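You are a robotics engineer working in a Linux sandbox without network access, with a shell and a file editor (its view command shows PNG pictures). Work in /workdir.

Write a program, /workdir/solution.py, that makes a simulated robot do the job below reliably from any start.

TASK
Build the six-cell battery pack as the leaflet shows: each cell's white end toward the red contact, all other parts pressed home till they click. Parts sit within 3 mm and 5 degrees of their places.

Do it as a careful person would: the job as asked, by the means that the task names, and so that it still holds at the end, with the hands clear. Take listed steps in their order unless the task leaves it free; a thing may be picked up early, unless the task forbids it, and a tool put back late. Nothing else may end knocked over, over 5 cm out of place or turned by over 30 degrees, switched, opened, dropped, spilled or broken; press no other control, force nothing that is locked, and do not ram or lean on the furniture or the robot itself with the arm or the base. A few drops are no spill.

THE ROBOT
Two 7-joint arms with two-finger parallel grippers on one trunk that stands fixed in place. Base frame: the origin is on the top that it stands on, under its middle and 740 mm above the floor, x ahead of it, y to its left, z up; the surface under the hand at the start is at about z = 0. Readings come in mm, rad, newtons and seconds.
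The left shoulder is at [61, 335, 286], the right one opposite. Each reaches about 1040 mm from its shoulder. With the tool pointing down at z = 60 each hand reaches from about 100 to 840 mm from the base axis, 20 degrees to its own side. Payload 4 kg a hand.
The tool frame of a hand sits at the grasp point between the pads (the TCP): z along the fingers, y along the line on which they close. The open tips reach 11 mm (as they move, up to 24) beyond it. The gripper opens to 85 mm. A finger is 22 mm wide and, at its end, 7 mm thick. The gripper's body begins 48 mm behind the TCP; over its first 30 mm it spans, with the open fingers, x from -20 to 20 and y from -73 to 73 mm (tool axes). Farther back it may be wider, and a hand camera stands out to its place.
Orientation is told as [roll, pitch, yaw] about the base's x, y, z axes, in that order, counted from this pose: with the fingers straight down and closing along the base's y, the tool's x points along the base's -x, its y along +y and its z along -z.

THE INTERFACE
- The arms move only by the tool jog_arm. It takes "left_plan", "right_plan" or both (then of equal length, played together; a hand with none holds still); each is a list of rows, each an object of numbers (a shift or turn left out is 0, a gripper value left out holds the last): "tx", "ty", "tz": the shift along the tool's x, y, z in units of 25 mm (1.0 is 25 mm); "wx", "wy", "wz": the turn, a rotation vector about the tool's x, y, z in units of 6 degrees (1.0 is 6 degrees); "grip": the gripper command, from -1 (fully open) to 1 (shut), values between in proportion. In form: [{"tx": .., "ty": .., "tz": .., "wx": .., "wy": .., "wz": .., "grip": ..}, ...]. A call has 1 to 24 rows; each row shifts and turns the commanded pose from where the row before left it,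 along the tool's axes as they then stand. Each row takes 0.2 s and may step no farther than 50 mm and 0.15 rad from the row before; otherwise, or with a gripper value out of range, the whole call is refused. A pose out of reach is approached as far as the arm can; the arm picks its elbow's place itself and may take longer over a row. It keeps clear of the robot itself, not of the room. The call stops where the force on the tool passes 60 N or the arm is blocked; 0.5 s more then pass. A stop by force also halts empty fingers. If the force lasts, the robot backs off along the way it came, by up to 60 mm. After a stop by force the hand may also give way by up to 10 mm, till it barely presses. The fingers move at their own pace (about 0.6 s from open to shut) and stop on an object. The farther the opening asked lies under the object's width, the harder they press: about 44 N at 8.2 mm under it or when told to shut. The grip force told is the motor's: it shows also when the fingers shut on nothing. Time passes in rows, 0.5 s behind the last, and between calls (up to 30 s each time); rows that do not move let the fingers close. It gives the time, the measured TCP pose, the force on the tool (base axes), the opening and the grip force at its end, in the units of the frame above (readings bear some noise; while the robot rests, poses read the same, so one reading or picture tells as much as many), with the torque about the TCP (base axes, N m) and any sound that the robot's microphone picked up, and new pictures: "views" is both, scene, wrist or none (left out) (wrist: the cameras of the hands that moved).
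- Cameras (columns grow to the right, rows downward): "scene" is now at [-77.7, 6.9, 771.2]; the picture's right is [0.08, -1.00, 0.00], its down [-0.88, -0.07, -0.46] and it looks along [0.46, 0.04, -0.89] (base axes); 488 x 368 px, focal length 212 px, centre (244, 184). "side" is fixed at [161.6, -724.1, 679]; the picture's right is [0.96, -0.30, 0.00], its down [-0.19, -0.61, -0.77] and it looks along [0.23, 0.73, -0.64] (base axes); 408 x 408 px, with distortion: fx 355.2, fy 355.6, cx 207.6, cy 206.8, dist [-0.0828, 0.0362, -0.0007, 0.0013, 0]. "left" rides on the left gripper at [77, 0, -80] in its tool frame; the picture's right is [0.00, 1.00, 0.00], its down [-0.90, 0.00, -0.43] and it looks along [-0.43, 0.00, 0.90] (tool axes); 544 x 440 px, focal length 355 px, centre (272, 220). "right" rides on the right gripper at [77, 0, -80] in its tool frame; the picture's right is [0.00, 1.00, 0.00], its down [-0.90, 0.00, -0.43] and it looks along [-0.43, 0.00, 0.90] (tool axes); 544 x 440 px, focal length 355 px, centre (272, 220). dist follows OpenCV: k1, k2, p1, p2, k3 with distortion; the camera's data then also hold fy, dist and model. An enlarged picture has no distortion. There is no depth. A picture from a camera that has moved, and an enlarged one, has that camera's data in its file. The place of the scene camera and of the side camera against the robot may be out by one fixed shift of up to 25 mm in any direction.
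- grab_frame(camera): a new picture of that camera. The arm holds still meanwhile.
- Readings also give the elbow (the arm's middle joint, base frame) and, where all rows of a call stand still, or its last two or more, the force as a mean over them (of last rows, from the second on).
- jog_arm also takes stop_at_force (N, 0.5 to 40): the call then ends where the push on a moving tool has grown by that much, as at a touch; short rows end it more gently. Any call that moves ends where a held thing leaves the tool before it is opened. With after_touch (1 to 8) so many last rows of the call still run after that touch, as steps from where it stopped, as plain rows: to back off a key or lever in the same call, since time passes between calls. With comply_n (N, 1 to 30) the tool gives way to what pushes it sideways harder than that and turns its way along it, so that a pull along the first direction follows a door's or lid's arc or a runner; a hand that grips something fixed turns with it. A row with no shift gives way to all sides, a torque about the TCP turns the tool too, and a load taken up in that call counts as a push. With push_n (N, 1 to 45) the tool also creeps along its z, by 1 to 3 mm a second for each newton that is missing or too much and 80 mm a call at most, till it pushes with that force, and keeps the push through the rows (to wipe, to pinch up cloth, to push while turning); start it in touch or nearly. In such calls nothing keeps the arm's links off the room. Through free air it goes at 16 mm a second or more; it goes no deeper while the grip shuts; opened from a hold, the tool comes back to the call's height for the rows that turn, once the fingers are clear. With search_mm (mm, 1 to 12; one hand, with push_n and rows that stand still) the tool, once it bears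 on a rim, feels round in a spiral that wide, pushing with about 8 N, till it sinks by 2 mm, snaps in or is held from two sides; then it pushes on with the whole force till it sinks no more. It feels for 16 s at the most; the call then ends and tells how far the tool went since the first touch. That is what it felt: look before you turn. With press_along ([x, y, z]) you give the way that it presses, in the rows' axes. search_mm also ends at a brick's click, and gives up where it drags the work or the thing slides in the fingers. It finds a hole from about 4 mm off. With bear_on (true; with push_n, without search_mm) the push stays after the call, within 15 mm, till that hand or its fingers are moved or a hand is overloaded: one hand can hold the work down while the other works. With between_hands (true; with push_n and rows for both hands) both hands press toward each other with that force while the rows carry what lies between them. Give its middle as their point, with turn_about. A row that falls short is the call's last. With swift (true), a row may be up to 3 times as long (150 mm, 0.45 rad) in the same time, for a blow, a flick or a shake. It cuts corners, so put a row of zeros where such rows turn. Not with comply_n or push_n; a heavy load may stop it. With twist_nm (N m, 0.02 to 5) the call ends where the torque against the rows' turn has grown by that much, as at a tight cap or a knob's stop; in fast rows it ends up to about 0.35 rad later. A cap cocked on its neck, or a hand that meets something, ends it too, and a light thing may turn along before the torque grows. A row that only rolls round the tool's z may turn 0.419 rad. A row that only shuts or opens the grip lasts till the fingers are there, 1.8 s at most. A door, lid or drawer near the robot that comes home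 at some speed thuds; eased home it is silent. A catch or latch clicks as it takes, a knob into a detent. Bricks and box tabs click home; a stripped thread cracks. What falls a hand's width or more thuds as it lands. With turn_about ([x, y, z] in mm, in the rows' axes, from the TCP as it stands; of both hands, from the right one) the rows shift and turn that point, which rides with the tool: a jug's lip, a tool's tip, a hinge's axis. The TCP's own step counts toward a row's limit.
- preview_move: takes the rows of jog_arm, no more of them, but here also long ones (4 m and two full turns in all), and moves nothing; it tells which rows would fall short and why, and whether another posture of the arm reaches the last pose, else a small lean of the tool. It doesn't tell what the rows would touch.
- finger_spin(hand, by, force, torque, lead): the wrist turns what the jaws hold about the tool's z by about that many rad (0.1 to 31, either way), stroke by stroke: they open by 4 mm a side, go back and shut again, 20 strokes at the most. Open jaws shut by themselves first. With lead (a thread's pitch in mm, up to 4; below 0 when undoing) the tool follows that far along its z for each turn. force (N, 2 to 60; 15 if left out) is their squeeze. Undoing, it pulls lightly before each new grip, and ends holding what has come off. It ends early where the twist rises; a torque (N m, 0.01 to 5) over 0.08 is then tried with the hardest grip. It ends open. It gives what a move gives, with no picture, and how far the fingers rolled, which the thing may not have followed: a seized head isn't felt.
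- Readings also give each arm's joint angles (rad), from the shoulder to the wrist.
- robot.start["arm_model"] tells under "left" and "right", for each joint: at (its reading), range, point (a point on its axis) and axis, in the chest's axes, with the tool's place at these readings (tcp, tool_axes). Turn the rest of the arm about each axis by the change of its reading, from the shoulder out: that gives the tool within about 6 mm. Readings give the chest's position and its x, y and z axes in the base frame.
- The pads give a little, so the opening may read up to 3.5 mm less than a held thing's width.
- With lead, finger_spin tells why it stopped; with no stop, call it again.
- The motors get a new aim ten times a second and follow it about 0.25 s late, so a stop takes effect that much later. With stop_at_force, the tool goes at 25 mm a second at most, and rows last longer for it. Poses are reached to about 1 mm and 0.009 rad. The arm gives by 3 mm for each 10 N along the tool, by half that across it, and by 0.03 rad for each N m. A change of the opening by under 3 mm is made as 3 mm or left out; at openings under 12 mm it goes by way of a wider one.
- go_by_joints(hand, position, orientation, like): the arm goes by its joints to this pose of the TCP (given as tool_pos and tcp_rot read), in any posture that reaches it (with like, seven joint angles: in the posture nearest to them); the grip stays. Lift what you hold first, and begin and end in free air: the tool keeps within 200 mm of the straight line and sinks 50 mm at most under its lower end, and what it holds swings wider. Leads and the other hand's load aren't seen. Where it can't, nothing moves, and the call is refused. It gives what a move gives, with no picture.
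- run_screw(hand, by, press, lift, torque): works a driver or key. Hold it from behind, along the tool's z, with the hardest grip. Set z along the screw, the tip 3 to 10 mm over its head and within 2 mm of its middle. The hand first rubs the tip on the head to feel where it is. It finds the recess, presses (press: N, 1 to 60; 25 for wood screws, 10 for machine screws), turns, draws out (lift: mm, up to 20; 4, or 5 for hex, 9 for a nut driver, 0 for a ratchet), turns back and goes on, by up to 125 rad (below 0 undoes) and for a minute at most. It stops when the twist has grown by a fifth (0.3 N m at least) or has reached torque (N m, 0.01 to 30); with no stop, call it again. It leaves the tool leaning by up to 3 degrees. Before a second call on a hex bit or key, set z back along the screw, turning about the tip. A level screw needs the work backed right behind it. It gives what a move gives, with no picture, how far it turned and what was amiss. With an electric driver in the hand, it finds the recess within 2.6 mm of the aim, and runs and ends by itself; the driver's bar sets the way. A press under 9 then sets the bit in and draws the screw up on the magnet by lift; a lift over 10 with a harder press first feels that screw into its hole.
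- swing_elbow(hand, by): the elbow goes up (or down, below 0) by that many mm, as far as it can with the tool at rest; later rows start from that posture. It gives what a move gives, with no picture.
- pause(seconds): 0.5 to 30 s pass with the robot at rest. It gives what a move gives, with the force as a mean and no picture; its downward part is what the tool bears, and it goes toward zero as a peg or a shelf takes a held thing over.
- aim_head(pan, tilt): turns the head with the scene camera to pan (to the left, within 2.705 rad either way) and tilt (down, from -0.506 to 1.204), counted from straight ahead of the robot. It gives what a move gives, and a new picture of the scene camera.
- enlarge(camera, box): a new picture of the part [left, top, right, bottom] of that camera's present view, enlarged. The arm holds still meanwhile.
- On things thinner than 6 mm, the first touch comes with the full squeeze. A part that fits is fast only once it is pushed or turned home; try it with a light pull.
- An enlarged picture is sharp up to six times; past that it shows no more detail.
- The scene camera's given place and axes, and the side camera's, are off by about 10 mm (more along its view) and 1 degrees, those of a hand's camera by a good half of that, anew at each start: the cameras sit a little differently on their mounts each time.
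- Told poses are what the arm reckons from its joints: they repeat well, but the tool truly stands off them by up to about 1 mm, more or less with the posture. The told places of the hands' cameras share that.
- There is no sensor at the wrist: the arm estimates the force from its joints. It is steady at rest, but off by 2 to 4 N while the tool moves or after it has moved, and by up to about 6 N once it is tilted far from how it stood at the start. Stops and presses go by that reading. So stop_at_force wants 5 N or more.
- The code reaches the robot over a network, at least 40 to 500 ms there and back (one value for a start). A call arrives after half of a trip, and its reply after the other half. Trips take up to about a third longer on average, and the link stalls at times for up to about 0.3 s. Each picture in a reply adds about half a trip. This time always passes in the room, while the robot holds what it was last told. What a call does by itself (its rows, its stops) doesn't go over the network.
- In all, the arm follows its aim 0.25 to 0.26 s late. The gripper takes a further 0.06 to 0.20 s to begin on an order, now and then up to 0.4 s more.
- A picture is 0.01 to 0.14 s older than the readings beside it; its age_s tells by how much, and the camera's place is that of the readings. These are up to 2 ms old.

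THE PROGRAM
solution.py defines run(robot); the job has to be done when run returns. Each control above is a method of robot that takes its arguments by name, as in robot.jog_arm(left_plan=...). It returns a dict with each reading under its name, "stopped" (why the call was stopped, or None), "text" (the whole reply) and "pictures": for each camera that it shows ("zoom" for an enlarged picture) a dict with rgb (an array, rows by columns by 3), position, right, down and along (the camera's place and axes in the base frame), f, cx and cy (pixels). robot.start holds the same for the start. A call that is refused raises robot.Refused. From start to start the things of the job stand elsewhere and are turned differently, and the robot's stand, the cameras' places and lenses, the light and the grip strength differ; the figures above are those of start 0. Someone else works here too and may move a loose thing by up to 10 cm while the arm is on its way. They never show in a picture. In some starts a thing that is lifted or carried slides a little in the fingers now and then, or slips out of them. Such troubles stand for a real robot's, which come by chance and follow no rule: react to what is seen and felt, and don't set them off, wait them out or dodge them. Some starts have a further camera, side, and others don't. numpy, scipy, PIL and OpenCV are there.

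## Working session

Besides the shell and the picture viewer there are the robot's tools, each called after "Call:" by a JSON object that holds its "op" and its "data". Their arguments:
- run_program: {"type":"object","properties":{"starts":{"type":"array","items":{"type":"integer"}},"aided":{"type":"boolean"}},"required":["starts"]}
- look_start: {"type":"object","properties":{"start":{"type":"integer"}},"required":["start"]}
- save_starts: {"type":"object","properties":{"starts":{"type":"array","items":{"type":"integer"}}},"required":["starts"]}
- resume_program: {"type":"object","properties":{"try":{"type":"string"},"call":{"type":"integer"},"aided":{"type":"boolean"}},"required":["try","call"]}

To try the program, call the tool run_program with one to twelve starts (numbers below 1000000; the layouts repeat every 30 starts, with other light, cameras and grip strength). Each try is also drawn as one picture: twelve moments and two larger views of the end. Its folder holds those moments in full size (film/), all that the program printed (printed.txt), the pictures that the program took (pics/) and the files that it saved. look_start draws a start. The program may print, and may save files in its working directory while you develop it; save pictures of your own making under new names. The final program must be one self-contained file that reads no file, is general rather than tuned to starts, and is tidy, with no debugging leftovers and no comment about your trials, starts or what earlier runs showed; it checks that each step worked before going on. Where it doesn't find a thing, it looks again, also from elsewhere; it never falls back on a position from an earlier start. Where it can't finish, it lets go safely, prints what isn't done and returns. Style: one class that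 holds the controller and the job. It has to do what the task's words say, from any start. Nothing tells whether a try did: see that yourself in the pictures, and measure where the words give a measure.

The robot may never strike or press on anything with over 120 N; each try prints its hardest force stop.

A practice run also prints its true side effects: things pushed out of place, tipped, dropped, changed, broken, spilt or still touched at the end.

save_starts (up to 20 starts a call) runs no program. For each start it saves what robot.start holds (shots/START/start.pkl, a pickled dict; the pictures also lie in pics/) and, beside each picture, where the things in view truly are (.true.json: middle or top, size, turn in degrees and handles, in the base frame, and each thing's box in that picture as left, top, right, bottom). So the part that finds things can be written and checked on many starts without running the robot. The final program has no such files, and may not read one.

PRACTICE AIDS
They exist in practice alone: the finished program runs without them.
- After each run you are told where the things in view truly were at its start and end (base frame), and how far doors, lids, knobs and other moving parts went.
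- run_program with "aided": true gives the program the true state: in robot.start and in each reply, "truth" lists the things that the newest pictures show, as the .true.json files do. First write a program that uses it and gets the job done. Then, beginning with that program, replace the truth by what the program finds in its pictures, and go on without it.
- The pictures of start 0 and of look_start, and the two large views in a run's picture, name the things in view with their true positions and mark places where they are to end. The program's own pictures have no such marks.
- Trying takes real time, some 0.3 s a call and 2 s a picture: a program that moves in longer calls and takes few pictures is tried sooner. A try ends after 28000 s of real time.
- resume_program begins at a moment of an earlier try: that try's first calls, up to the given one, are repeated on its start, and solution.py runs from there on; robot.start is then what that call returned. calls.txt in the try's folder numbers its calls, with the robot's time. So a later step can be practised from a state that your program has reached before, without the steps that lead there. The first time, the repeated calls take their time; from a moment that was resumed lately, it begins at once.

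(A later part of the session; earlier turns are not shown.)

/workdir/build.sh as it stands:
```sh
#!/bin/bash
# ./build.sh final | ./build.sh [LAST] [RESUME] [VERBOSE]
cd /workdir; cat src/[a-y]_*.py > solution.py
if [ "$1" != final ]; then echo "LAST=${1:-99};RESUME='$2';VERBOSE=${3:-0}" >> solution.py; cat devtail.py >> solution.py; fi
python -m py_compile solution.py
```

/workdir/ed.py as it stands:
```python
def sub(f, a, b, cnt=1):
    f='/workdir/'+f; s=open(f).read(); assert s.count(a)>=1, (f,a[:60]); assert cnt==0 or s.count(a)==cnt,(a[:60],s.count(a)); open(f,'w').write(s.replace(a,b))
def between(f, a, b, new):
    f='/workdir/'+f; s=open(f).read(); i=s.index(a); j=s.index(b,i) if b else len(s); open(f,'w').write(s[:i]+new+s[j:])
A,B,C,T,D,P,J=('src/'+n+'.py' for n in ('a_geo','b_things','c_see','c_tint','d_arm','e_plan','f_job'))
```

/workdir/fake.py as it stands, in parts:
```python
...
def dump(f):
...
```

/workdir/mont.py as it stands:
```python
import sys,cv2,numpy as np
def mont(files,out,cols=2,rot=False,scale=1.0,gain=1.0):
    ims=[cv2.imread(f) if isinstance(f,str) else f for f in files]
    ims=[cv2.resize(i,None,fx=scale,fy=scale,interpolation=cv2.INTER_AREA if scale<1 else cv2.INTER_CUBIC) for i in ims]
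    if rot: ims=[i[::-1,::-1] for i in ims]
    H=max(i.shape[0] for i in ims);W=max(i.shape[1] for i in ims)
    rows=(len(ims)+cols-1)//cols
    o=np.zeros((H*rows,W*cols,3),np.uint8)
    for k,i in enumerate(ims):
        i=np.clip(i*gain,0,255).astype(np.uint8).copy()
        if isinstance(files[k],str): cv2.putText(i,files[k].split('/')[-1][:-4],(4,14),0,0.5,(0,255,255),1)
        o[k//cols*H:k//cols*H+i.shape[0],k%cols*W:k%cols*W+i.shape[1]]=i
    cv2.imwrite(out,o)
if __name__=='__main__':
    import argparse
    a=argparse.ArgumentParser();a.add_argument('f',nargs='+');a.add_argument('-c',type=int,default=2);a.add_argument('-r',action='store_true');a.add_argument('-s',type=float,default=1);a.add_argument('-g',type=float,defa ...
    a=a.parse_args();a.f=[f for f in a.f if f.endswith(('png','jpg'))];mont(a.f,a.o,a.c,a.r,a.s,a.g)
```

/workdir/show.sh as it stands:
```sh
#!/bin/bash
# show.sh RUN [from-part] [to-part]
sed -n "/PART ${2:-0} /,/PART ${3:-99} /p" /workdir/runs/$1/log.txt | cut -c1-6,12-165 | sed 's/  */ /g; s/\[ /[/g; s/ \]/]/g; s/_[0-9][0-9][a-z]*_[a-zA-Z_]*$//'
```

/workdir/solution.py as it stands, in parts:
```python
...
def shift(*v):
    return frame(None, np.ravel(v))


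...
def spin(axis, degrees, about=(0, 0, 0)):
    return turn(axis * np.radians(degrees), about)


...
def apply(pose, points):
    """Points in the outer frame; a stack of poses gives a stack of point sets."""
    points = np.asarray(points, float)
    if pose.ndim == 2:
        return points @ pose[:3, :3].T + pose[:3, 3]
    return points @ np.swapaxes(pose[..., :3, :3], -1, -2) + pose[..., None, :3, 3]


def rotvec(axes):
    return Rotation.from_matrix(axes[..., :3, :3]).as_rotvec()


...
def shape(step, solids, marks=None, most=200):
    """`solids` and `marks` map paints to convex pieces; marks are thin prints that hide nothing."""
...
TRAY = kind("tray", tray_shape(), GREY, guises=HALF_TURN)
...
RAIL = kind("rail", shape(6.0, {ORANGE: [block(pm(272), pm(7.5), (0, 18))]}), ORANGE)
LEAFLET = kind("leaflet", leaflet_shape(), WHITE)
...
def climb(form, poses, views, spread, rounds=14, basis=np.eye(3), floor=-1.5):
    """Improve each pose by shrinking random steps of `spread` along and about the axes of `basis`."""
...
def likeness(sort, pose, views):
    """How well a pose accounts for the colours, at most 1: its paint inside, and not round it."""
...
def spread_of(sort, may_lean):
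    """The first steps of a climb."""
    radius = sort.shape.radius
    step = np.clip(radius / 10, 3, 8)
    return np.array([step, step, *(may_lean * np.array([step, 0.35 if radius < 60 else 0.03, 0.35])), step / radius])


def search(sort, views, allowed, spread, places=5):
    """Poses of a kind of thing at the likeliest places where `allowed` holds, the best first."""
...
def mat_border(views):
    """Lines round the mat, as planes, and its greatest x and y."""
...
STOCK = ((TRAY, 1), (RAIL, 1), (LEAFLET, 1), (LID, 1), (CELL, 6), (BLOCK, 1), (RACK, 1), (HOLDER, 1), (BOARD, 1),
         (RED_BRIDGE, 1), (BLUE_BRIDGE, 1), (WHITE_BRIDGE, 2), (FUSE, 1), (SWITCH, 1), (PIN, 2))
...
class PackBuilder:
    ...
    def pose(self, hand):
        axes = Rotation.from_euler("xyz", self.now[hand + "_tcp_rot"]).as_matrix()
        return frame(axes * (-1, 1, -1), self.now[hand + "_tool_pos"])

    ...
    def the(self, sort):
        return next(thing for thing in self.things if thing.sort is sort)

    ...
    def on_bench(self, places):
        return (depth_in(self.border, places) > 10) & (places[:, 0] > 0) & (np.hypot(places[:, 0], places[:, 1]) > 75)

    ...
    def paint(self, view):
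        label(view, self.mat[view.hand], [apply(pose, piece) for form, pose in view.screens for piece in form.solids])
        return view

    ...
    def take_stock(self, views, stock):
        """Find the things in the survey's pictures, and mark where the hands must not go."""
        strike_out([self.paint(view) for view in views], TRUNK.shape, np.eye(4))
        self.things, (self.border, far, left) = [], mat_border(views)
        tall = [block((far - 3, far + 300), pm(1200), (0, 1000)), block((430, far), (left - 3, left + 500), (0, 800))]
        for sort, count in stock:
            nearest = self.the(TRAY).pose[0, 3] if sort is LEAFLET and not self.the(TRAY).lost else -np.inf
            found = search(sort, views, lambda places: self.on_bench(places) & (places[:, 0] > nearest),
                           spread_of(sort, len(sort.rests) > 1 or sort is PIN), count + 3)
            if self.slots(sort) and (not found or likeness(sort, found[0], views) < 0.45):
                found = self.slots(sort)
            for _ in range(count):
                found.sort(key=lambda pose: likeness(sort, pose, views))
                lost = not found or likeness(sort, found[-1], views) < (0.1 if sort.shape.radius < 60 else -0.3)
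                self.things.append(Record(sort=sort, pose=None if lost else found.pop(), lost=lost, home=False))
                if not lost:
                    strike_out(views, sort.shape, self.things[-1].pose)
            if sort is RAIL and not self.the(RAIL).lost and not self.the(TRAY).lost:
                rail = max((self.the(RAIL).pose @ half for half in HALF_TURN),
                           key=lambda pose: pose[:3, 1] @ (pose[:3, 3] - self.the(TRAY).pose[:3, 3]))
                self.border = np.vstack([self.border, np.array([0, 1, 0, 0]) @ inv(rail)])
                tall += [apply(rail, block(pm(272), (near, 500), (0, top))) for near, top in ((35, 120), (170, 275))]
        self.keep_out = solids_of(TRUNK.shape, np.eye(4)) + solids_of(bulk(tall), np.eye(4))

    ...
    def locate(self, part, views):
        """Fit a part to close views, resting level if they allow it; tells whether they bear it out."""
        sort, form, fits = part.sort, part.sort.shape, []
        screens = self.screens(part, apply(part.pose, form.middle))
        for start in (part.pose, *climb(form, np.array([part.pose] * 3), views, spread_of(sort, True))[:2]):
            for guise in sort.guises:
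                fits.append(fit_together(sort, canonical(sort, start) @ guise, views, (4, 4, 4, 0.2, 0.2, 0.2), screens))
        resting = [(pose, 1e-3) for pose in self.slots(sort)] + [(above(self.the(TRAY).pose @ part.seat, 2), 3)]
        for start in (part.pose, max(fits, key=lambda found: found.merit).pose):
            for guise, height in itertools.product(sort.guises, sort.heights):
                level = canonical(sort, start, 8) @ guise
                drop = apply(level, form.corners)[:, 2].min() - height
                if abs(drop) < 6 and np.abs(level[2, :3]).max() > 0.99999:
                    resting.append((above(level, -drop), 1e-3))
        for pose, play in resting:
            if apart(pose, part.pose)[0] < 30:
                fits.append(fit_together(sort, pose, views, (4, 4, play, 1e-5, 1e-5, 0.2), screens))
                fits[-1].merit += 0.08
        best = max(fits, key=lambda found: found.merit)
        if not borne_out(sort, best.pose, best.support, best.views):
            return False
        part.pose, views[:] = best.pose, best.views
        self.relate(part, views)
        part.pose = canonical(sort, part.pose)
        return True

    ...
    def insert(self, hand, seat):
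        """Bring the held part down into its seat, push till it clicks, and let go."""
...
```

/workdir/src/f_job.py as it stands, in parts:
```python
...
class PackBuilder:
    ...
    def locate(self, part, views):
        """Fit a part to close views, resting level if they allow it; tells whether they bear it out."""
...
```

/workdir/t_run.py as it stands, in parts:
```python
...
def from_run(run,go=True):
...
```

View /workdir/v/a.png

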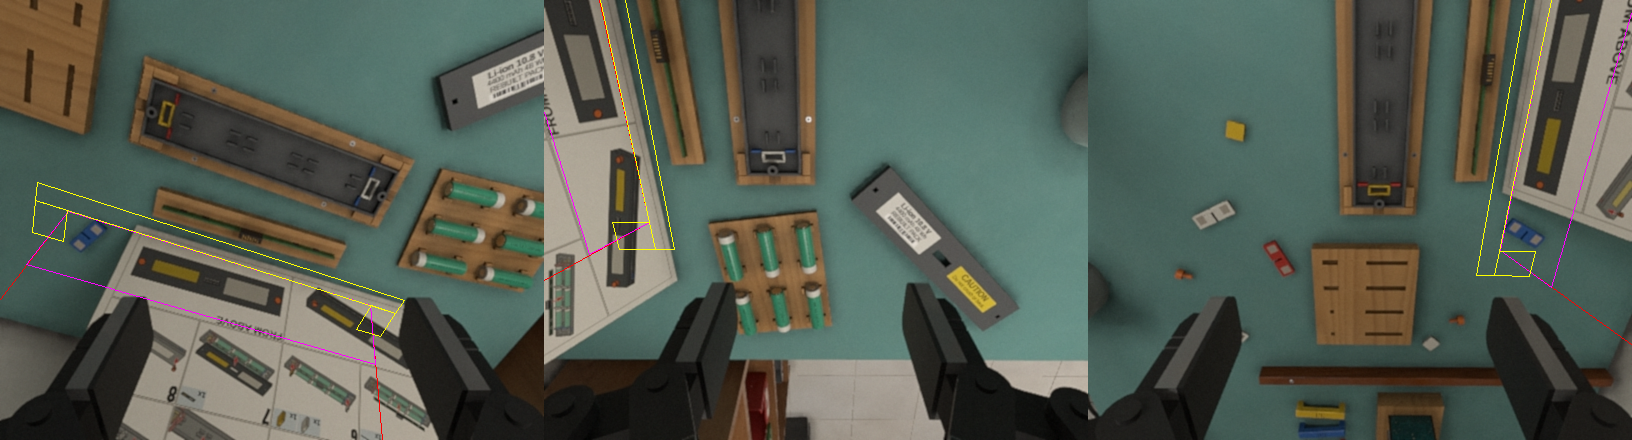

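```bash
cd /workdir && python - <<'EOF'
from ed import *
sub(J, '''            nearest = self.the(TRAY).pose[0, 3] if sort is LEAFLET and not self.the(TRAY).lost else -np.inf
            found = search(sort, views, lambda places: self.on_bench(places) & (places[:, 0] > nearest),
''', '''            behind_tray = sort is LEAFLET and not self.the(TRAY).lost
            low, high = (self.the(TRAY).pose[0, 3], far - 120) if behind_tray else (0, far)
            found = search(sort, views, lambda places: self.on_bench(places) & (low < places[:, 0]) & (places[:, 0] < high),
''')
sub(T, '''    step = np.clip(radius / 10, 3, 8)
''', '''    step = np.clip(radius / 10, 3, 8) if radius < 200 else 24
''')
EOF
./build.sh final; cat > /tmp/t2.py <<'EOF'
import sys; sys.path.insert(0,'/workdir')
from t_run import *
for r in sys.argv[1:]:
    b,V=from_run(r)
    for v in V:b.paint(v)
    L,R=b.the(LEAFLET),b.the(RAIL)
    print(r,'far %.0f'%mat_border(V)[1],'tray',b.the(TRAY).pose[:2,3].round(),'rail',R.pose[:2,3].round(),'%.1f'%np.degrees(np.arctan2(R.pose[1,0],R.pose[0,0])),'leaf',L.pose[:2,3].round(),'%.0f'%np.degrees(rotvec(L.pose))[2],'%.2f'%likeness(LEAFLET,L.pose,V),[t.sort.name for t in b.things if t.lost],flush=True)
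EOF
python -c "
import sys; sys.path.insert(0,'/workdir')
from solution import *
print(LEAFLET.shape.radius,RAIL.shape.radius,TRAY.shape.radius)"
(python /tmp/t2.py 032_start57 028_start50 028_start49 032_start56 028_start13 032_start53 032_start54 > /tmp/o1 2>&1 &  python /tmp/t2.py 032_start55 032_start58 032_start59 032_start60 031_start45 028_start41 028_start40 > /tmp/o2 2>&1; wait); cat /tmp/o1 /tmp/o2
```

```text
266.3991366352376 272.25218089117305 162.48141432176175
032_start57 far 790 tray [420. 265.] rail [ 525. -163.] 180.0 leaf [665. 350.] -88 0.72 []
028_start50 far 739 tray [369.  16.] rail [ 499. -414.] 179.9 leaf [616. 106.] -89 0.75 []
028_start49 far 741 tray [371.  16.] rail [ 469. -416.] 179.8 leaf [624.  12.] -91 0.74 []
032_start56 far 745 tray [370.  15.] rail [ 468. -417.] -179.9 leaf [622.  27.] -90 0.70 []
028_start13 far 739 tray [369. -35.] rail [ 460. -467.] 0.1 leaf [631. -35.] -90 0.71 []
032_start53 far 739 tray [370.  15.] rail [ 472. -417.] -180.0 leaf [628.  11.] -91 0.72 []
032_start54 far 742 tray [371.  65.] rail [ 466. -366.] -179.9 leaf [631.  65.] -90 0.73 []
032_start55 far 795 tray [422.  65.] rail [ 510. -366.] 0.0 leaf [680.  65.] -91 0.74 []
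032_start58 far 792 tray [421. -35.] rail [ 519. -467.] 179.9 leaf [681. -36.] -90 0.77 []
032_start59 far 791 tray [420. -37.] rail [ 520. -468.] 180.0 leaf [680. -37.] -90 0.77 []
032_start60 far 792 tray [421.  16.] rail [ 517. -417.] 179.5 leaf [682.  13.] -90 0.60 []
031_start45 far 789 tray [419.  16.] rail [ 528. -415.] -179.8 leaf [679.  19.] -90 0.64 []
028_start41 far 789 tray [420. 115.] rail [ 518. -317.] 179.8 leaf [680. 114.] -90 0.79 []
028_start40 far 792 tray [421. -36.] rail [ 520. -468.] 179.7 leaf [682. -36.] -90 0.77 []
```

```bash
cd /workdir && ./show.sh 032_start53 14 16 | head -70
```

```text
1253.1 PART 14 pin
1277.9 locate True [503.7 -194.5 6.5 -8.6 89.7 8.6] moved [0.9 15.9] sup 0.83 like 0.67 o096
1277.9 PICK left w 5.0 cost 3.2 tilt 0 tip [5.4 0. -13.5] appr [1. 0. 0.]
1295.1 refit l [0.2 0.5 0.] [0. -0. 0.1] (88 89 89) o097
1299.2 shut l 4.8
1303.0 hold l w 5.0 slide 0.0 moved [0.3 -0.2 0.2] [-0. -1.8 -0.1] (79 79 74) o098
1303.0 HANDOVER from left w 13.0 cost 4.0 tip [0. 0. 1.6] at [360. -161. 81.]
1306.4 cmd l [457.7, -182.9, 75.7] F [0.6, 1.3, 0.8] w 0.0 stopped (left hand): the held thing left the tool; the comma
1307.8 MISHAP 99 Mishap('it slipped out of the fingers') 
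1332.0 seek 0 [461.6 -194. 9.3 154. 85.8 4.5] o100
1346.8 locate False [461.6 -194. 9.3 154. 85.8 4.5] moved [0. 0.] sup 0.26 like 0.33 o101
1346.8 seek 1 [461.6 -193.9 9.1 136.4 114.7 3.1] o102
1356.6 locate False [461.6 -193.9 9.1 136.4 114.7 3.1] moved [0. 0.] sup 0.25 like 0.36 o103
1356.6 seek 2 [461.8 -193.8 8.8 -175.8 -31.8 4.8] o104
1366.4 locate True [462.2 -195.5 10.1 -107.6 84. 55.3] moved [2.1 105.5] sup 0.42 like 0.48 o105
1366.4 PICK right w 5.0 cost 3.5 tilt 21 tip [4.7 0. -12.5] appr [0.97 0. 0.26]
1376.4 FAILED refit it is not where it was (27 24 25) o106
1376.4 MISHAP 107 Mishap('it is not where it was') 
1397.6 locate True [462.4 -195. 11.1 -136. 82.4 38.8] moved [1.1 26.3] sup 0.46 like 0.58 o108
1397.6 PICK right w 5.0 cost 5.6 tilt 13 tip [7.1 0. -9.7] appr [0.71 0. 0.71]
1419.1 FAILED refit it is not where it was (27 28 24) o109
1419.1 MISHAP 110 Mishap('it is not where it was') 
1428.8 locate True [460.6 -193.9 11.3 -53.8 151.2 9.7] moved [2.1 79.1] sup 0.45 like 0.59 o111
1428.8 PICK left w 5.0 cost 5.0 tilt 26 tip [7.1 0. -9.7] appr [0.71 0. 0.71]
1446.9 FAILED refit it is not where it was (31 31 31) o112
1446.9 MISHAP 113 Mishap('it is not where it was') 
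1462.3 locate False [460.6 -193.9 11.3 -53.8 151.2 9.7] moved [0. 0.] sup 0.21 like 0.37 o114
1491.7 seek 1 [461.3 -193.9 9.8 -12.5 -178.3 -1.1] o115
1510.2 locate False [461.3 -193.9 9.8 -12.5 -178.3 -1.1] moved [0. 0.] sup 0.17 like 0.28 o116
1510.2 seek 2 [461.2 -194.9 8.8 48.2 172.3 9.1] o117
1530.8 locate True [460. -194.4 8.7 -13. 126.9 6.4] moved [1.3 66.] sup 0.43 like 0.35 o118
1530.8 PICK right w 5.0 cost 6.0 tilt 26 tip [7.7 0. -11.4] appr [0.87 0. 0.5]
1561.4 FAILED refit it is not where it was (27 34 23) o119
1561.4 MISHAP 120 Mishap('it is not where it was') 
1578.2 locate True [461.2 -191.6 8.4 41.1 4.8 -161.8] moved [3.1 178.9] sup 0.40 like 0.37 o121
1578.2 PICK left w 13.0 cost 6.6 tilt 29 tip [0. -0. 2.4] appr [0. -0. -1.]
1592.8 FAILED refit it is not where it was (31 39 34) o122
1592.8 MISHAP 123 Mishap('it is not where it was') 
1613.4 locate False [461.2 -191.6 8.4 41.1 4.8 -161.8] moved [0. 0.] sup 0.14 like 0.17 o124
1627.8 seek 1 [459.7 -196.5 6. -58.1 17.8 3.5] o125
1643.7 locate True [461.1 -196.4 6.9 -46.1 59.9 64.8] moved [1.6 71.8] sup 0.84 like 0.69 o126
1643.7 PICK left w 5.0 cost 9.7 tilt 11 tip [-1.9 0. -14.8] appr [0.87 0. -0.5]
1665.7 refit l [-0.5 0.1 0.] [-0. 0. -0.2] (69 69 74) o127
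1670.0 shut l 4.8
1673.8 hold l w 5.0 slide 0.0 moved [0.4 -1.1 0.3] [-0.1 -3.4 0.] (61 61 77) o128
1673.8 HANDOVER from left w 13.0 cost 5.0 tip [7. 0. 3.2] at [280. -0. 132.]
1691.2 refit r [0.6 -2. 0.3] [2.2 0.8 0.3] (93 92 90) o129
1695.8 shut r 12.7
1705.8 hold r w 12.5 slide 0.0 moved [0.2 -0.4 0.2] [0.1 1.4 0.] (95 94 95) o130
1705.8 INSERT right
1710.7 sight r [0.6 -0.6 -0.1] [0. -0. 0.] (100 100 100) o131
1712.8 cmd r [370.8, -123.4, 76.2] F [-2.0, 0.0, 3.3] w 12.7 stopped in row 4 (right hand): the force on the tool changed
1714.2 creep r False [-0.5 0.3 -14. -0.1 -0.1 -0.1]
1714.2 cmd r {'push_n': 12, 'search_mm': 3} [368.2, -119.8, 68.4] F [-0.2, -0.7, 2.4] w 12.7 the right tool went since the first touch: [-3.0, 2.8, -5.0] s
1725.8 cmd r {'push_n': 18} [368.2, -120.0, 67.9] F [-0.4, -1.3, 19.0] w 12.7
1727.6 cmd r {'push_n': 30} [367.9, -121.0, 60.2] F [1.9, -0.6, 25.9] w 12.7 heard: snap
1730.2 cmd r {'push_n': 1} [368.5, -120.6, 61.5] F [-1.2, -2.0, 2.2] w 12.7
1734.4 inserted, click 1
1734.4 PART 15 pin
1752.5 locate True [132.9 -288.8 6.5 -0.2 90. 0.2] moved [0.8 29.] sup 0.85 like 0.70 o132
1752.5 PICK left w 5.0 cost 5.2 tilt 15 tip [1.8 0. -15.3] appr [0.97 0. -0.26]
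1756.3 REFUSED go_by_joints [134. -289. 67.] [1.3 1. 0. 1. -0.3 1.2 -1.2]
1756.3 REFUSED go_by_joints [139. -289. 68.] [1.3 1. -0. 1. -0.3 1.2 -1.2]
1757.4 REFUSED go_by_joints [139. -289. 68.] [1.3 1. -0. 1. -0.3 1.2 -1.2]
1757.4 REFUSED go_by_joints [141. -290. 69.] [1.3 1. -0. 1. -0.3 1.2 -1.2]
1758.4 REFUSED go_by_joints [141. -290. 69.] [1.3 1. -0. 1. -0.3 1.2 -1.2]
1758.4 MISHAP 133 Refused('it found no way there; nothing moved') 
1768.1 locate True [132.8 -289. 6.5 -0.3 90. 0.3] moved [0.3 0.1] sup 0.81 like 0.73 o134
1768.1 PICK left w 5.0 cost 13.3 tilt 30 tip [-0.2 0. -18.1] appr [0.87 0. -0.5]
1779.5 refit l [-0.2 0.4 0.] [0. 0.1 -0.1] (95 95 95) o135
```

```bash
cd /workdir && python mont.py runs/032_start53/o10[158]_*locate.jpg runs/032_start53/o126*.jpg -c 1 -s 0.62
```

```text
(no output)
```

View /workdir/v/a.png

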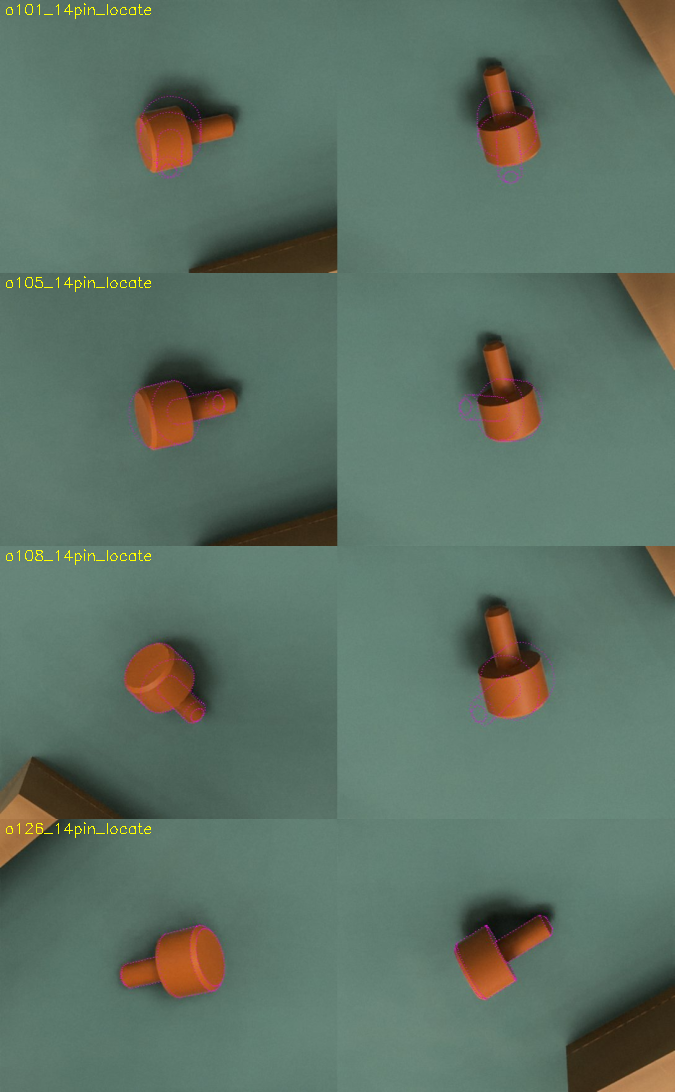

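```bash
cd /workdir && python - <<'EOF'
from ed import *
sub(J, '''        screens = self.screens(part, apply(part.pose, form.middle))
        for start in (part.pose, *climb(form, np.array([part.pose] * 3), views, spread_of(sort, True))[:2]):
''', '''        middle = apply(part.pose, form.middle)
        screens = self.screens(part, middle)
        turned = [shift(middle) @ spin(Z, yaw) @ rest @ shift(-form.middle)
                  for rest in sort.rests for yaw in range(0, 360, 45) if form.radius < 30]
        for start in (part.pose, *climb(form, np.array([part.pose] * 3 + turned), views, spread_of(sort, True))[:2]):
''')
EOF
./build.sh final; sed -n '/^def dump/,$p' fake.py; python -c "
from solution import *
print([(s.name,round(s.shape.radius)) for s,_ in STOCK])"
```

```text
def dump(f):
    import glob
    f=glob.glob('/workdir/runs/'+f+'*.pkl')[0];d=pickle.load(open(f,'rb'));K={s.name:s for s,_ in STOCK}
    b=PackBuilder(Record(start=pickle.load(open('/workdir/shots/0/start.pkl','rb')),Refused=KeyError));b.mat=d['mat']
    b.things=[Record(sort=K[s],pose=p,lost=l,home=h,seat=next((q[0] for k,q in leaflet_steps() if k.name==s),None)) for s,p,l,h in d['things']]
    V=[b.paint(Record(**v,cache={},screens=[(fingers_shape(v['opening']),v['tool'])])) for v in d['views']]
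    c=[t for t in b.things if t.sort.name==d['sort'] and not t.home]
    part=min(c,key=lambda t:np.abs(t.pose-d['after']).sum() if t.pose is not None else 1e9)
    return b,V,part,d
PAL=np.array([(0,0,0),(120,170,170),(200,150,90),(255,120,0),(255,0,0),(0,0,255),(255,255,0),(0,255,120),(0,120,0),(255,255,255),(130,130,130),(50,50,70),(1,1,1),(1,1,1),(255,0,255)],np.uint8)
def pic(v,form=None,pose=None,screens=()):
    im=np.clip(v.rgb*1.3,0,255).astype(np.uint8).copy()
    if pose is not None:
        for q in project(v,apply(pose,form.at[visible_edges(form,pose,v,screens)])).round().astype(int): im[q[1],q[0]:q[0]+2]=(255,0,255)
    return im
def save(rows,f='a'):
    cv2.imwrite('/workdir/v/'+f+'.png',np.vstack([np.hstack(r) for r in rows])[...,::-1])
[('tray', 162), ('rail', 272), ('leaflet', 266), ('lid', 143), ('cell', 34), ('contact block', 105), ('cell rack', 113), ('board holder', 121), ('board', 111), ('red bridge', 28), ('blue bridge', 28), ('white bridge', 28), ('yellow fuse', 13), ('thermal switch', 13), ('pin', 12)]
```

```bash
cd /workdir && cat > /tmp/t3.py <<'EOF'
import sys; sys.path.insert(0,'/workdir')
from fake import *
files_=sorted(f for p in sys.argv[1:] for f in glob.glob('/workdir/runs/'+p+'*locate.pkl'))
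T=0;N=0
for f in files_:
    b,V,part,d=dump(f[len('/workdir/runs/'):-4])
    if part.sort.shape.radius>30: continue
    part.pose=d['before'].copy();part.lost=False;t=time.time();ok=b.locate(part,V);T+=time.time()-t;N+=1
    m=lambda p:apply(p,part.sort.shape.middle);dist=np.linalg.norm(m(part.pose)-m(d['after']));lk=likeness(part.sort,part.pose,V)
    up=np.abs(part.pose[:3,2]@d['after'][:3,2])
    if dist>0.8 or up<0.98 or not ok: print(f[14:-11],ok,'dist %.1f axis %.2f like %.2f'%(dist,up,lk),m(part.pose).round(1),part.pose[:3,2].round(2),flush=True)
print(N,T/N)
EOF
(python /tmp/t3.py '032_start53/' '032_start54/' > /tmp/o1 2>&1 & python /tmp/t3.py '032_start55/' '032_start56/' '032_start58/' > /tmp/o2 2>&1; wait); cat /tmp/o1 /tmp/o2
```

```text
032_start53/o101_14pin True dist 6.6 axis 0.35 like 0.71 [ 460.2 -197.8    6.1] [0.24 0.91 0.34]
032_start53/o103_14pin True dist 6.0 axis 0.01 like 0.50 [ 460.3 -197.6    6.5] [0.32 0.95 0.  ]
032_start53/o105_14pin True dist 5.9 axis 0.47 like 0.71 [ 460.1 -197.5    5.9] [0.24 0.91 0.34]
032_start53/o108_14pin True dist 7.2 axis 0.08 like 0.73 [ 460.5 -198.2    6.4] [0.24 0.91 0.33]
032_start53/o111_14pin True dist 7.4 axis 0.05 like 0.78 [ 460.2 -197.9    6.7] [0.25 0.91 0.33]
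032_start53/o114_14pin True dist 8.1 axis 0.05 like 0.76 [ 460.1 -197.5    5.7] [0.24 0.91 0.34]
032_start53/o116_14pin True dist 7.5 axis 0.32 like 0.69 [ 460.5 -198.2    5.7] [0.24 0.91 0.33]
032_start53/o118_14pin True dist 4.3 axis 0.14 like 0.69 [ 460.7 -196.3    6.6] [0.26 0.9  0.34]
032_start53/o121_14pin True dist 8.8 axis 0.09 like 0.71 [ 457.3 -196.    12.5] [0.25 0.9  0.35]
032_start53/o124_14pin True dist 7.0 axis 0.08 like 0.69 [ 460.4 -198.1    5.9] [0.24 0.91 0.33]
032_start54/o075_12fus False dist 0.0 axis 1.00 like -0.00 [ 303.6 -103.4    2.2] [-0.07  1.   -0.  ]
30 0.8866519292195638
032_start55/o004_00bri False dist 0.0 axis 1.00 like -0.74 [ 545.4 -175.6    2.7] [ 0.1  -0.99 -0.  ]
032_start56/o094_15pin True dist 1.4 axis 1.00 like 0.63 [ 288.4 -397.     5.9] [ 0.38  0.93 -0.  ]
31 0.9418787264054821
```

```bash
cd /workdir && ./build.sh
```

```text
(no output)
```

Call:
{"op": "run_program", "data": {"starts": [87,61,62,63,64,65,66,67]}}

```text
start 87: the program ran to its end; ended at 1506 s after 804 calls; force stops 0; side effects: none; picture: runs/034_start87/film.png
truly, at the start (base frame, mm): lithium cell middle [374.0, 593.0, 17.0], turned -83.0 degrees; lithium cell middle [421.0, 599.0, 17.0], turned 97.0 degrees; lithium cell middle [469.0, 605.0, 17.0], turned -83.0 degrees; lithium cell middle [385.0, 502.0, 17.0], turned 97.0 degrees; lithium cell middle [433.0, 508.0, 17.0], turned 97.0 degrees; lithium cell middle [480.0, 514.0, 17.0], turned -83.0 degrees; blue contact bridge middle [607.0, 82.0, 3.0], turned -120.0 degrees; red contact bridge middle [291.0, 42.0, 3.0], turned -154.0 degrees; white contact bridge middle [217.0, 106.0, 3.0], turned -64.0 degrees; white contact bridge middle [208.0, -80.0, 3.0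], turned -131.0 degrees; protection board middle [523.0, 275.0, 21.0], turned -88.0 degrees; yellow fuse middle [259.0, 210.0, 3.0], turned -70.0 degrees; white thermal switch middle [505.0, -104.0, 3.0], turned -136.0 degrees; battery lid middle [212.0, 519.0, 7.0], turned 134.0 degrees; locking pin middle [163.0, 18.0, 7.0], turned -19.0 degrees; locking pin middle [537.0, -57.0, 7.0], turned -173.0 degrees
truly, at the end (base frame, mm): lithium cell middle [402.0, 337.0, 22.0], turned -90.0 degrees; lithium cell middle [437.0, 337.0, 22.0], turned -90.0 degrees; lithium cell middle [403.0, 265.0, 22.0], turned -90.0 degrees; lithium cell middle [437.0, 193.0, 22.0], turned -90.0 degrees; lithium cell middle [437.0, 265.0, 22.0], turned -90.0 degrees; lithium cell middle [402.0, 193.0, 22.0], turned -90.0 degrees; blue contact bridge middle [420.0, 373.0, 23.0], turned -90.0 degrees; red contact bridge middle [420.0, 157.0, 23.0], turned -90.0 degrees; white contact bridge middle [420.0, 301.0, 23.0], turned 91.0 degrees; white contact bridge middle [420.0, 229.0, 23.0], turned 90.0 degrees; protection board middle [420.0, 265.0, 31.0], turned 90.0 degrees; yellow fuse middle [420.0, 146.0, 23.0], turned 90.0 degrees; white thermal switch middle [420.0, 385.0, 23.0], turned 90.0 degrees; battery lid middle [420.0, 265.0, 29.0], turned -90.0 degrees; locking pin middle [420.0, 134.0, 34.0], turned 134.0 degrees; locking pin middle [420.0, 397.0, 34.0], turned -110.0 degrees
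16 placed; The pack is built. real 1114

start 61: the program ran to its end; ended at 1748 s after 857 calls; force stops 0; side effects: none; picture: runs/034_start61/film.png
truly, at the start (base frame, mm): lithium cell middle [289.0, 339.0, 17.0], turned -107.0 degrees; lithium cell middle [335.0, 326.0, 17.0], turned 73.0 degrees; lithium cell middle [381.0, 312.0, 17.0], turned -107.0 degrees; lithium cell middle [263.0, 251.0, 17.0], turned 73.0 degrees; lithium cell middle [309.0, 237.0, 17.0], turned 73.0 degrees; lithium cell middle [355.0, 224.0, 17.0], turned -107.0 degrees; blue contact bridge middle [234.0, -267.0, 3.0], turned -86.0 degrees; red contact bridge middle [533.0, -277.0, 3.0], turned -42.0 degrees; white contact bridge middle [354.0, 5.0, 3.0], turned 18.0 degrees; white contact bridge middle [518.0, -164.0, 3.0], turned -99.0 degrees; protection board middle [516.0, -14.0, 21.0], turned -85.0 degrees; yellow fuse middle [288.0, -357.0, 3.0], turned -94.0 degrees; white thermal switch middle [236.0, -429.0, 3.0], turned -53.0 degrees; battery lid middle [203.0, -58.0, 7.0], turned -88.0 degrees; locking pin middle [326.0, -412.0, 7.0], turned -116.0 degrees; locking pin middle [294.0, -297.0, 7.0], turned -94.0 degrees
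truly, at the end (base frame, mm): lithium cell middle [403.0, -36.0, 22.0], turned -90.0 degrees; lithium cell middle [437.0, -36.0, 22.0], turned -90.0 degrees; lithium cell middle [403.0, -108.0, 22.0], turned -90.0 degrees; lithium cell middle [403.0, 36.0, 22.0], turned -91.0 degrees; lithium cell middle [438.0, 36.0, 22.0], turned -90.0 degrees; lithium cell middle [437.0, -108.0, 22.0], turned -90.0 degrees; blue contact bridge middle [420.0, 72.0, 23.0], turned -90.0 degrees; red contact bridge middle [420.0, -144.0, 23.0], turned -90.0 degrees; white contact bridge middle [420.0, -72.0, 23.0], turned 90.0 degrees; white contact bridge middle [420.0, 0.0, 23.0], turned 90.0 degrees; protection board middle [420.0, -36.0, 31.0], turned -90.0 degrees; yellow fuse middle [419.0, -155.0, 23.0], turned 90.0 degrees; white thermal switch middle [420.0, 84.0, 23.0], turned -90.0 degrees; battery lid middle [420.0, -36.0, 29.0], turned -90.0 degrees; locking pin middle [420.0, 95.0, 34.0], turned -121.0 degrees; locking pin middle [419.0, -167.0, 35.0], turned 93.0 degrees
16 placed; The pack is built. real 1291

start 62: the program ran to its end; ended at 1529 s after 896 calls; force stops 0; side effects: none; picture: runs/034_start62/film.png
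truly, at the start (base frame, mm): lithium cell middle [321.0, 432.0, 17.0], turned -109.0 degrees; lithium cell middle [367.0, 417.0, 17.0], turned 71.0 degrees; lithium cell middle [412.0, 401.0, 17.0], turned -109.0 degrees; lithium cell middle [292.0, 345.0, 17.0], turned 71.0 degrees; lithium cell middle [337.0, 330.0, 17.0], turned 71.0 degrees; lithium cell middle [382.0, 314.0, 17.0], turned -109.0 degrees; blue contact bridge middle [198.0, -64.0, 3.0], turned -3.0 degrees; red contact bridge middle [323.0, 86.0, 3.0], turned -147.0 degrees; white contact bridge middle [222.0, -2.0, 3.0], turned 95.0 degrees; white contact bridge middle [292.0, -57.0, 3.0], turned 42.0 degrees; protection board middle [517.0, 72.0, 21.0], turned -88.0 degrees; yellow fuse middle [531.0, -72.0, 3.0], turned 173.0 degrees; white thermal switch middle [267.0, -255.0, 3.0], turned 85.0 degrees; battery lid middle [216.0, 101.0, 7.0], turned -141.0 degrees; locking pin middle [224.0, -209.0, 7.0], turned 21.0 degrees; locking pin middle [364.0, -350.0, 7.0], turned -18.0 degrees
truly, at the end (base frame, mm): lithium cell middle [403.0, 64.0, 22.0], turned -90.0 degrees; lithium cell middle [403.0, 136.0, 22.0], turned -90.0 degrees; lithium cell middle [403.0, -8.0, 22.0], turned -90.0 degrees; lithium cell middle [437.0, 137.0, 22.0], turned -90.0 degrees; lithium cell middle [438.0, 65.0, 22.0], turned -89.0 degrees; lithium cell middle [438.0, -8.0, 22.0], turned -90.0 degrees; blue contact bridge middle [421.0, 173.0, 23.0], turned -90.0 degrees; red contact bridge middle [421.0, -43.0, 23.0], turned 90.0 degrees; white contact bridge middle [421.0, 101.0, 23.0], turned 90.0 degrees; white contact bridge middle [421.0, 29.0, 23.0], turned -89.0 degrees; protection board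 middle [421.0, 65.0, 31.0], turned 90.0 degrees; yellow fuse middle [421.0, -55.0, 23.0], turned 91.0 degrees; white thermal switch middle [421.0, 184.0, 23.0], turned -90.0 degrees; battery lid middle [421.0, 65.0, 29.0], turned -90.0 degrees; locking pin middle [421.0, -66.0, 34.0], turned -71.0 degrees; locking pin middle [421.0, 196.0, 34.0], turned 75.0 degrees
16 placed; cell: it slipped out of the fingers; The pack is built. real 1135

start 63: the program ran to its end; ended at 1472 s after 836 calls; force stops 0; side effects: none; picture: runs/034_start63/film.png
truly, at the start (base frame, mm): lithium cell middle [351.0, 419.0, 17.0], turned -95.0 degrees; lithium cell middle [399.0, 415.0, 17.0], turned 85.0 degrees; lithium cell middle [447.0, 411.0, 17.0], turned -95.0 degrees; lithium cell middle [343.0, 328.0, 17.0], turned 85.0 degrees; lithium cell middle [391.0, 323.0, 17.0], turned 85.0 degrees; lithium cell middle [439.0, 319.0, 17.0], turned -95.0 degrees; blue contact bridge middle [570.0, -240.0, 3.0], turned -94.0 degrees; red contact bridge middle [537.0, 40.0, 15.0], turned 23.0 degrees; white contact bridge middle [480.0, 95.0, 3.0], turned 5.0 degrees; white contact bridge middle [272.0, -43.0, 3.0], turned 149.0 degrees; protection board middle [534.0, 257.0, 4.0], turned -86.0 degrees; yellow fuse middle [337.0, 100.0, 3.0], turned 104.0 degrees; white thermal switch middle [300.0, -244.0, 3.0], turned 10.0 degrees; battery lid middle [251.0, 218.0, 7.0], turned -81.0 degrees; locking pin middle [528.0, -109.0, 7.0], turned -151.0 degrees; locking pin middle [512.0, -274.0, 7.0], turned 135.0 degrees
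truly, at the end (base frame, mm): lithium cell middle [403.0, -7.0, 22.0], turned -90.0 degrees; lithium cell middle [403.0, 64.0, 22.0], turned -90.0 degrees; lithium cell middle [437.0, 137.0, 22.0], turned -89.0 degrees; lithium cell middle [438.0, 65.0, 22.0], turned -90.0 degrees; lithium cell middle [437.0, -7.0, 22.0], turned -89.0 degrees; lithium cell middle [403.0, 137.0, 22.0], turned -90.0 degrees; blue contact bridge middle [420.0, 173.0, 23.0], turned 90.0 degrees; red contact bridge middle [420.0, -43.0, 23.0], turned -90.0 degrees; white contact bridge middle [420.0, 29.0, 23.0], turned -90.0 degrees; white contact bridge middle [420.0, 101.0, 23.0], turned -90.0 degrees; protection board middle [420.0, 65.0, 31.0], turned 90.0 degrees; yellow fuse middle [420.0, -55.0, 23.0], turned -90.0 degrees; white thermal switch middle [420.0, 184.0, 23.0], turned -90.0 degrees; battery lid middle [420.0, 65.0, 29.0], turned -90.0 degrees; locking pin middle [420.0, 196.0, 34.0], turned -122.0 degrees; locking pin middle [420.0, -66.0, 35.0], turned -43.0 degrees
16 placed; The pack is built. real 1089

start 64: the program ran to its end; ended at 1598 s after 860 calls; force stops 0; side effects: none; picture: runs/034_start64/film.png
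truly, at the start (base frame, mm): lithium cell middle [247.0, 323.0, 17.0], turned -92.0 degrees; lithium cell middle [295.0, 321.0, 17.0], turned 88.0 degrees; lithium cell middle [342.0, 319.0, 17.0], turned -92.0 degrees; lithium cell middle [243.0, 231.0, 17.0], turned 88.0 degrees; lithium cell middle [291.0, 229.0, 17.0], turned 88.0 degrees; lithium cell middle [339.0, 227.0, 17.0], turned -92.0 degrees; blue contact bridge middle [288.0, -333.0, 3.0], turned -81.0 degrees; red contact bridge middle [214.0, -54.0, 3.0], turned 148.0 degrees; white contact bridge middle [362.0, -88.0, 3.0], turned -165.0 degrees; white contact bridge middle [399.0, -434.0, 3.0], turned -66.0 degrees; protection board middle [524.0, -40.0, 21.0], turned -90.0 degrees; yellow fuse middle [508.0, -204.0, 3.0], turned -80.0 degrees; white thermal switch middle [476.0, 25.0, 3.0], turned 87.0 degrees; battery lid middle [284.0, 25.0, 7.0], turned -82.0 degrees; locking pin middle [530.0, -378.0, 7.0], turned -32.0 degrees; contact block middle [405.0, -315.0, 8.0], turned -90.0 degrees
truly, at the end (base frame, mm): lithium cell middle [403.0, -106.0, 22.0], turned -90.0 degrees; lithium cell middle [437.0, -34.0, 22.0], turned -90.0 degrees; lithium cell middle [437.0, 37.0, 22.0], turned -90.0 degrees; lithium cell middle [403.0, -34.0, 22.0], turned -90.0 degrees; lithium cell middle [403.0, 37.0, 22.0], turned -90.0 degrees; lithium cell middle [437.0, -107.0, 22.0], turned -90.0 degrees; blue contact bridge middle [420.0, 73.0, 23.0], turned -90.0 degrees; red contact bridge middle [419.0, -143.0, 23.0], turned 90.0 degrees; white contact bridge middle [420.0, -71.0, 23.0], turned 90.0 degrees; white contact bridge middle [420.0, 1.0, 23.0], turned 90.0 degrees; protection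 board middle [420.0, -35.0, 31.0], turned 90.0 degrees; yellow fuse middle [419.0, -154.0, 23.0], turned -90.0 degrees; white thermal switch middle [420.0, 85.0, 23.0], turned -90.0 degrees; battery lid middle [420.0, -35.0, 29.0], turned -90.0 degrees; locking pin middle [420.0, 96.0, 34.0], turned 80.0 degrees; locking pin middle [419.0, -166.0, 34.0], turned 100.0 degrees
16 placed; cell: it slipped out of the fingers; The pack is built. real 1174

start 65: the program ran to its end; ended at 1487 s after 825 calls; force stops 0; side effects: none; picture: runs/034_start65/film.png
truly, at the start (base frame, mm): lithium cell middle [310.0, 286.0, 17.0], turned -87.0 degrees; lithium cell middle [358.0, 288.0, 17.0], turned 93.0 degrees; lithium cell middle [406.0, 290.0, 17.0], turned -87.0 degrees; lithium cell middle [314.0, 194.0, 17.0], turned 93.0 degrees; lithium cell middle [362.0, 196.0, 17.0], turned 93.0 degrees; lithium cell middle [410.0, 198.0, 17.0], turned -87.0 degrees; blue contact bridge middle [555.0, -178.0, 3.0], turned 176.0 degrees; red contact bridge middle [561.0, -404.0, 3.0], turned -55.0 degrees; white contact bridge middle [307.0, 70.0, 3.0], turned 37.0 degrees; white contact bridge middle [295.0, -319.0, 3.0], turned 149.0 degrees; protection board middle [503.0, -88.0, 21.0], turned -89.0 degrees; yellow fuse middle [187.0, 12.0, 3.0], turned 30.0 degrees; white thermal switch middle [368.0, -46.0, 8.0], turned -179.0 degrees; battery lid middle [203.0, -92.0, 7.0], turned -105.0 degrees; locking pin middle [538.0, -262.0, 7.0], turned -16.0 degrees; locking pin middle [185.0, -297.0, 7.0], turned 124.0 degrees
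truly, at the end (base frame, mm): lithium cell middle [438.0, -35.0, 22.0], turned -90.0 degrees; lithium cell middle [438.0, 38.0, 22.0], turned -90.0 degrees; lithium cell middle [438.0, -107.0, 22.0], turned -90.0 degrees; lithium cell middle [403.0, -36.0, 22.0], turned -90.0 degrees; lithium cell middle [403.0, 37.0, 22.0], turned -90.0 degrees; lithium cell middle [403.0, -108.0, 22.0], turned -90.0 degrees; blue contact bridge middle [421.0, 73.0, 23.0], turned -90.0 degrees; red contact bridge middle [420.0, -143.0, 23.0], turned -90.0 degrees; white contact bridge middle [420.0, 1.0, 23.0], turned 90.0 degrees; white contact bridge middle [420.0, -71.0, 23.0], turned 90.0 degrees; protection board middle [420.0, -35.0, 31.0], turned -90.0 degrees; yellow fuse middle [420.0, -154.0, 23.0], turned -90.0 degrees; white thermal switch middle [421.0, 85.0, 23.0], turned 90.0 degrees; battery lid middle [420.0, -35.0, 29.0], turned -90.0 degrees; locking pin middle [420.0, -166.0, 34.0], turned -165.0 degrees; locking pin middle [421.0, 96.0, 34.0], turned -118.0 degrees
16 placed; The pack is built. real 1098

start 66: the program ran to its end; ended at 1756 s after 843 calls; force stops 0; side effects: none; picture: runs/034_start66/film.png
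truly, at the start (base frame, mm): lithium cell middle [363.0, 321.0, 17.0], turned -80.0 degrees; lithium cell middle [410.0, 329.0, 17.0], turned 100.0 degrees; lithium cell middle [457.0, 338.0, 17.0], turned -80.0 degrees; lithium cell middle [379.0, 230.0, 17.0], turned 100.0 degrees; lithium cell middle [427.0, 238.0, 17.0], turned 100.0 degrees; lithium cell middle [474.0, 247.0, 17.0], turned -80.0 degrees; blue contact bridge middle [551.0, -110.0, 9.0], turned -6.0 degrees; red contact bridge middle [175.0, -98.0, 3.0], turned -16.0 degrees; white contact bridge middle [204.0, -29.0, 3.0], turned 68.0 degrees; white contact bridge middle [523.0, -110.0, 15.0], turned -157.0 degrees; protection board middle [475.0, -88.0, 8.0], turned -89.0 degrees; yellow fuse middle [522.0, -399.0, 3.0], turned 16.0 degrees; white thermal switch middle [366.0, -160.0, 9.0], turned -180.0 degrees; battery lid middle [300.0, -35.0, 7.0], turned -88.0 degrees; locking pin middle [535.0, -310.0, 7.0], turned 169.0 degrees; locking pin middle [528.0, -245.0, 7.0], turned -80.0 degrees
truly, at the end (base frame, mm): lithium cell middle [438.0, -107.0, 22.0], turned -90.0 degrees; lithium cell middle [403.0, -106.0, 22.0], turned -90.0 degrees; lithium cell middle [403.0, 38.0, 22.0], turned -90.0 degrees; lithium cell middle [438.0, 37.0, 22.0], turned -90.0 degrees; lithium cell middle [437.0, -34.0, 22.0], turned -90.0 degrees; lithium cell middle [403.0, -34.0, 22.0], turned -90.0 degrees; blue contact bridge middle [420.0, 73.0, 23.0], turned 90.0 degrees; red contact bridge middle [421.0, -143.0, 23.0], turned -90.0 degrees; white contact bridge middle [420.0, -71.0, 23.0], turned 91.0 degrees; white contact bridge middle [420.0, 1.0, 23.0], turned 90.0 degrees; protection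 board middle [420.0, -35.0, 31.0], turned -90.0 degrees; white thermal switch middle [420.0, 85.0, 23.0], turned 90.0 degrees; battery lid middle [420.0, -35.0, 29.0], turned -90.0 degrees; locking pin middle [421.0, -166.0, 34.0], turned 114.0 degrees; locking pin middle [420.0, 96.0, 34.0], turned -56.0 degrees; yellow caddy handle middle [335.0, -545.0, 10.0], turned -94.0 degrees
16 placed; The pack is built. real 1295

start 67: the program ran to its end; ended at 1557 s after 845 calls; force stops 0; side effects: none; picture: runs/034_start67/film.png
truly, at the start (base frame, mm): lithium cell middle [257.0, 396.0, 17.0], turned -90.0 degrees; lithium cell middle [305.0, 396.0, 17.0], turned 90.0 degrees; lithium cell middle [353.0, 396.0, 17.0], turned -90.0 degrees; lithium cell middle [257.0, 304.0, 17.0], turned 90.0 degrees; lithium cell middle [305.0, 304.0, 17.0], turned 90.0 degrees; lithium cell middle [353.0, 304.0, 17.0], turned -90.0 degrees; blue contact bridge middle [577.0, -191.0, 3.0], turned -26.0 degrees; red contact bridge middle [485.0, 13.0, 3.0], turned -7.0 degrees; white contact bridge middle [231.0, 118.0, 3.0], turned 30.0 degrees; white contact bridge middle [145.0, -43.0, 3.0], turned 44.0 degrees; protection board middle [525.0, 65.0, 21.0], turned -90.0 degrees; yellow fuse middle [272.0, -90.0, 3.0], turned -86.0 degrees; white thermal switch middle [283.0, -174.0, 3.0], turned -70.0 degrees; battery lid middle [285.0, 99.0, 7.0], turned -92.0 degrees; locking pin middle [160.0, -214.0, 7.0], turned 150.0 degrees; locking pin middle [514.0, -113.0, 7.0], turned -91.0 degrees
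truly, at the end (base frame, mm): lithium cell middle [403.0, 136.0, 22.0], turned -90.0 degrees; lithium cell middle [403.0, 65.0, 22.0], turned -90.0 degrees; lithium cell middle [403.0, -8.0, 22.0], turned -90.0 degrees; lithium cell middle [437.0, 137.0, 22.0], turned -90.0 degrees; lithium cell middle [438.0, -7.0, 22.0], turned -90.0 degrees; lithium cell middle [438.0, 65.0, 22.0], turned -90.0 degrees; blue contact bridge middle [421.0, 172.0, 23.0], turned 90.0 degrees; red contact bridge middle [420.0, -44.0, 23.0], turned 90.0 degrees; white contact bridge middle [420.0, 28.0, 23.0], turned 90.0 degrees; white contact bridge middle [420.0, 100.0, 23.0], turned -90.0 degrees; protection board middle [420.0, 64.0, 31.0], turned -90.0 degrees; yellow fuse middle [420.0, -55.0, 23.0], turned 90.0 degrees; white thermal switch middle [421.0, 184.0, 23.0], turned 90.0 degrees; battery lid middle [420.0, 64.0, 29.0], turned -90.0 degrees; locking pin middle [420.0, -67.0, 34.0], turned 176.0 degrees; locking pin middle [421.0, 195.0, 34.0], turned 128.0 degrees
16 placed; thermal switch: the fingers did not get hold of it; The pack is built. real 1149
```

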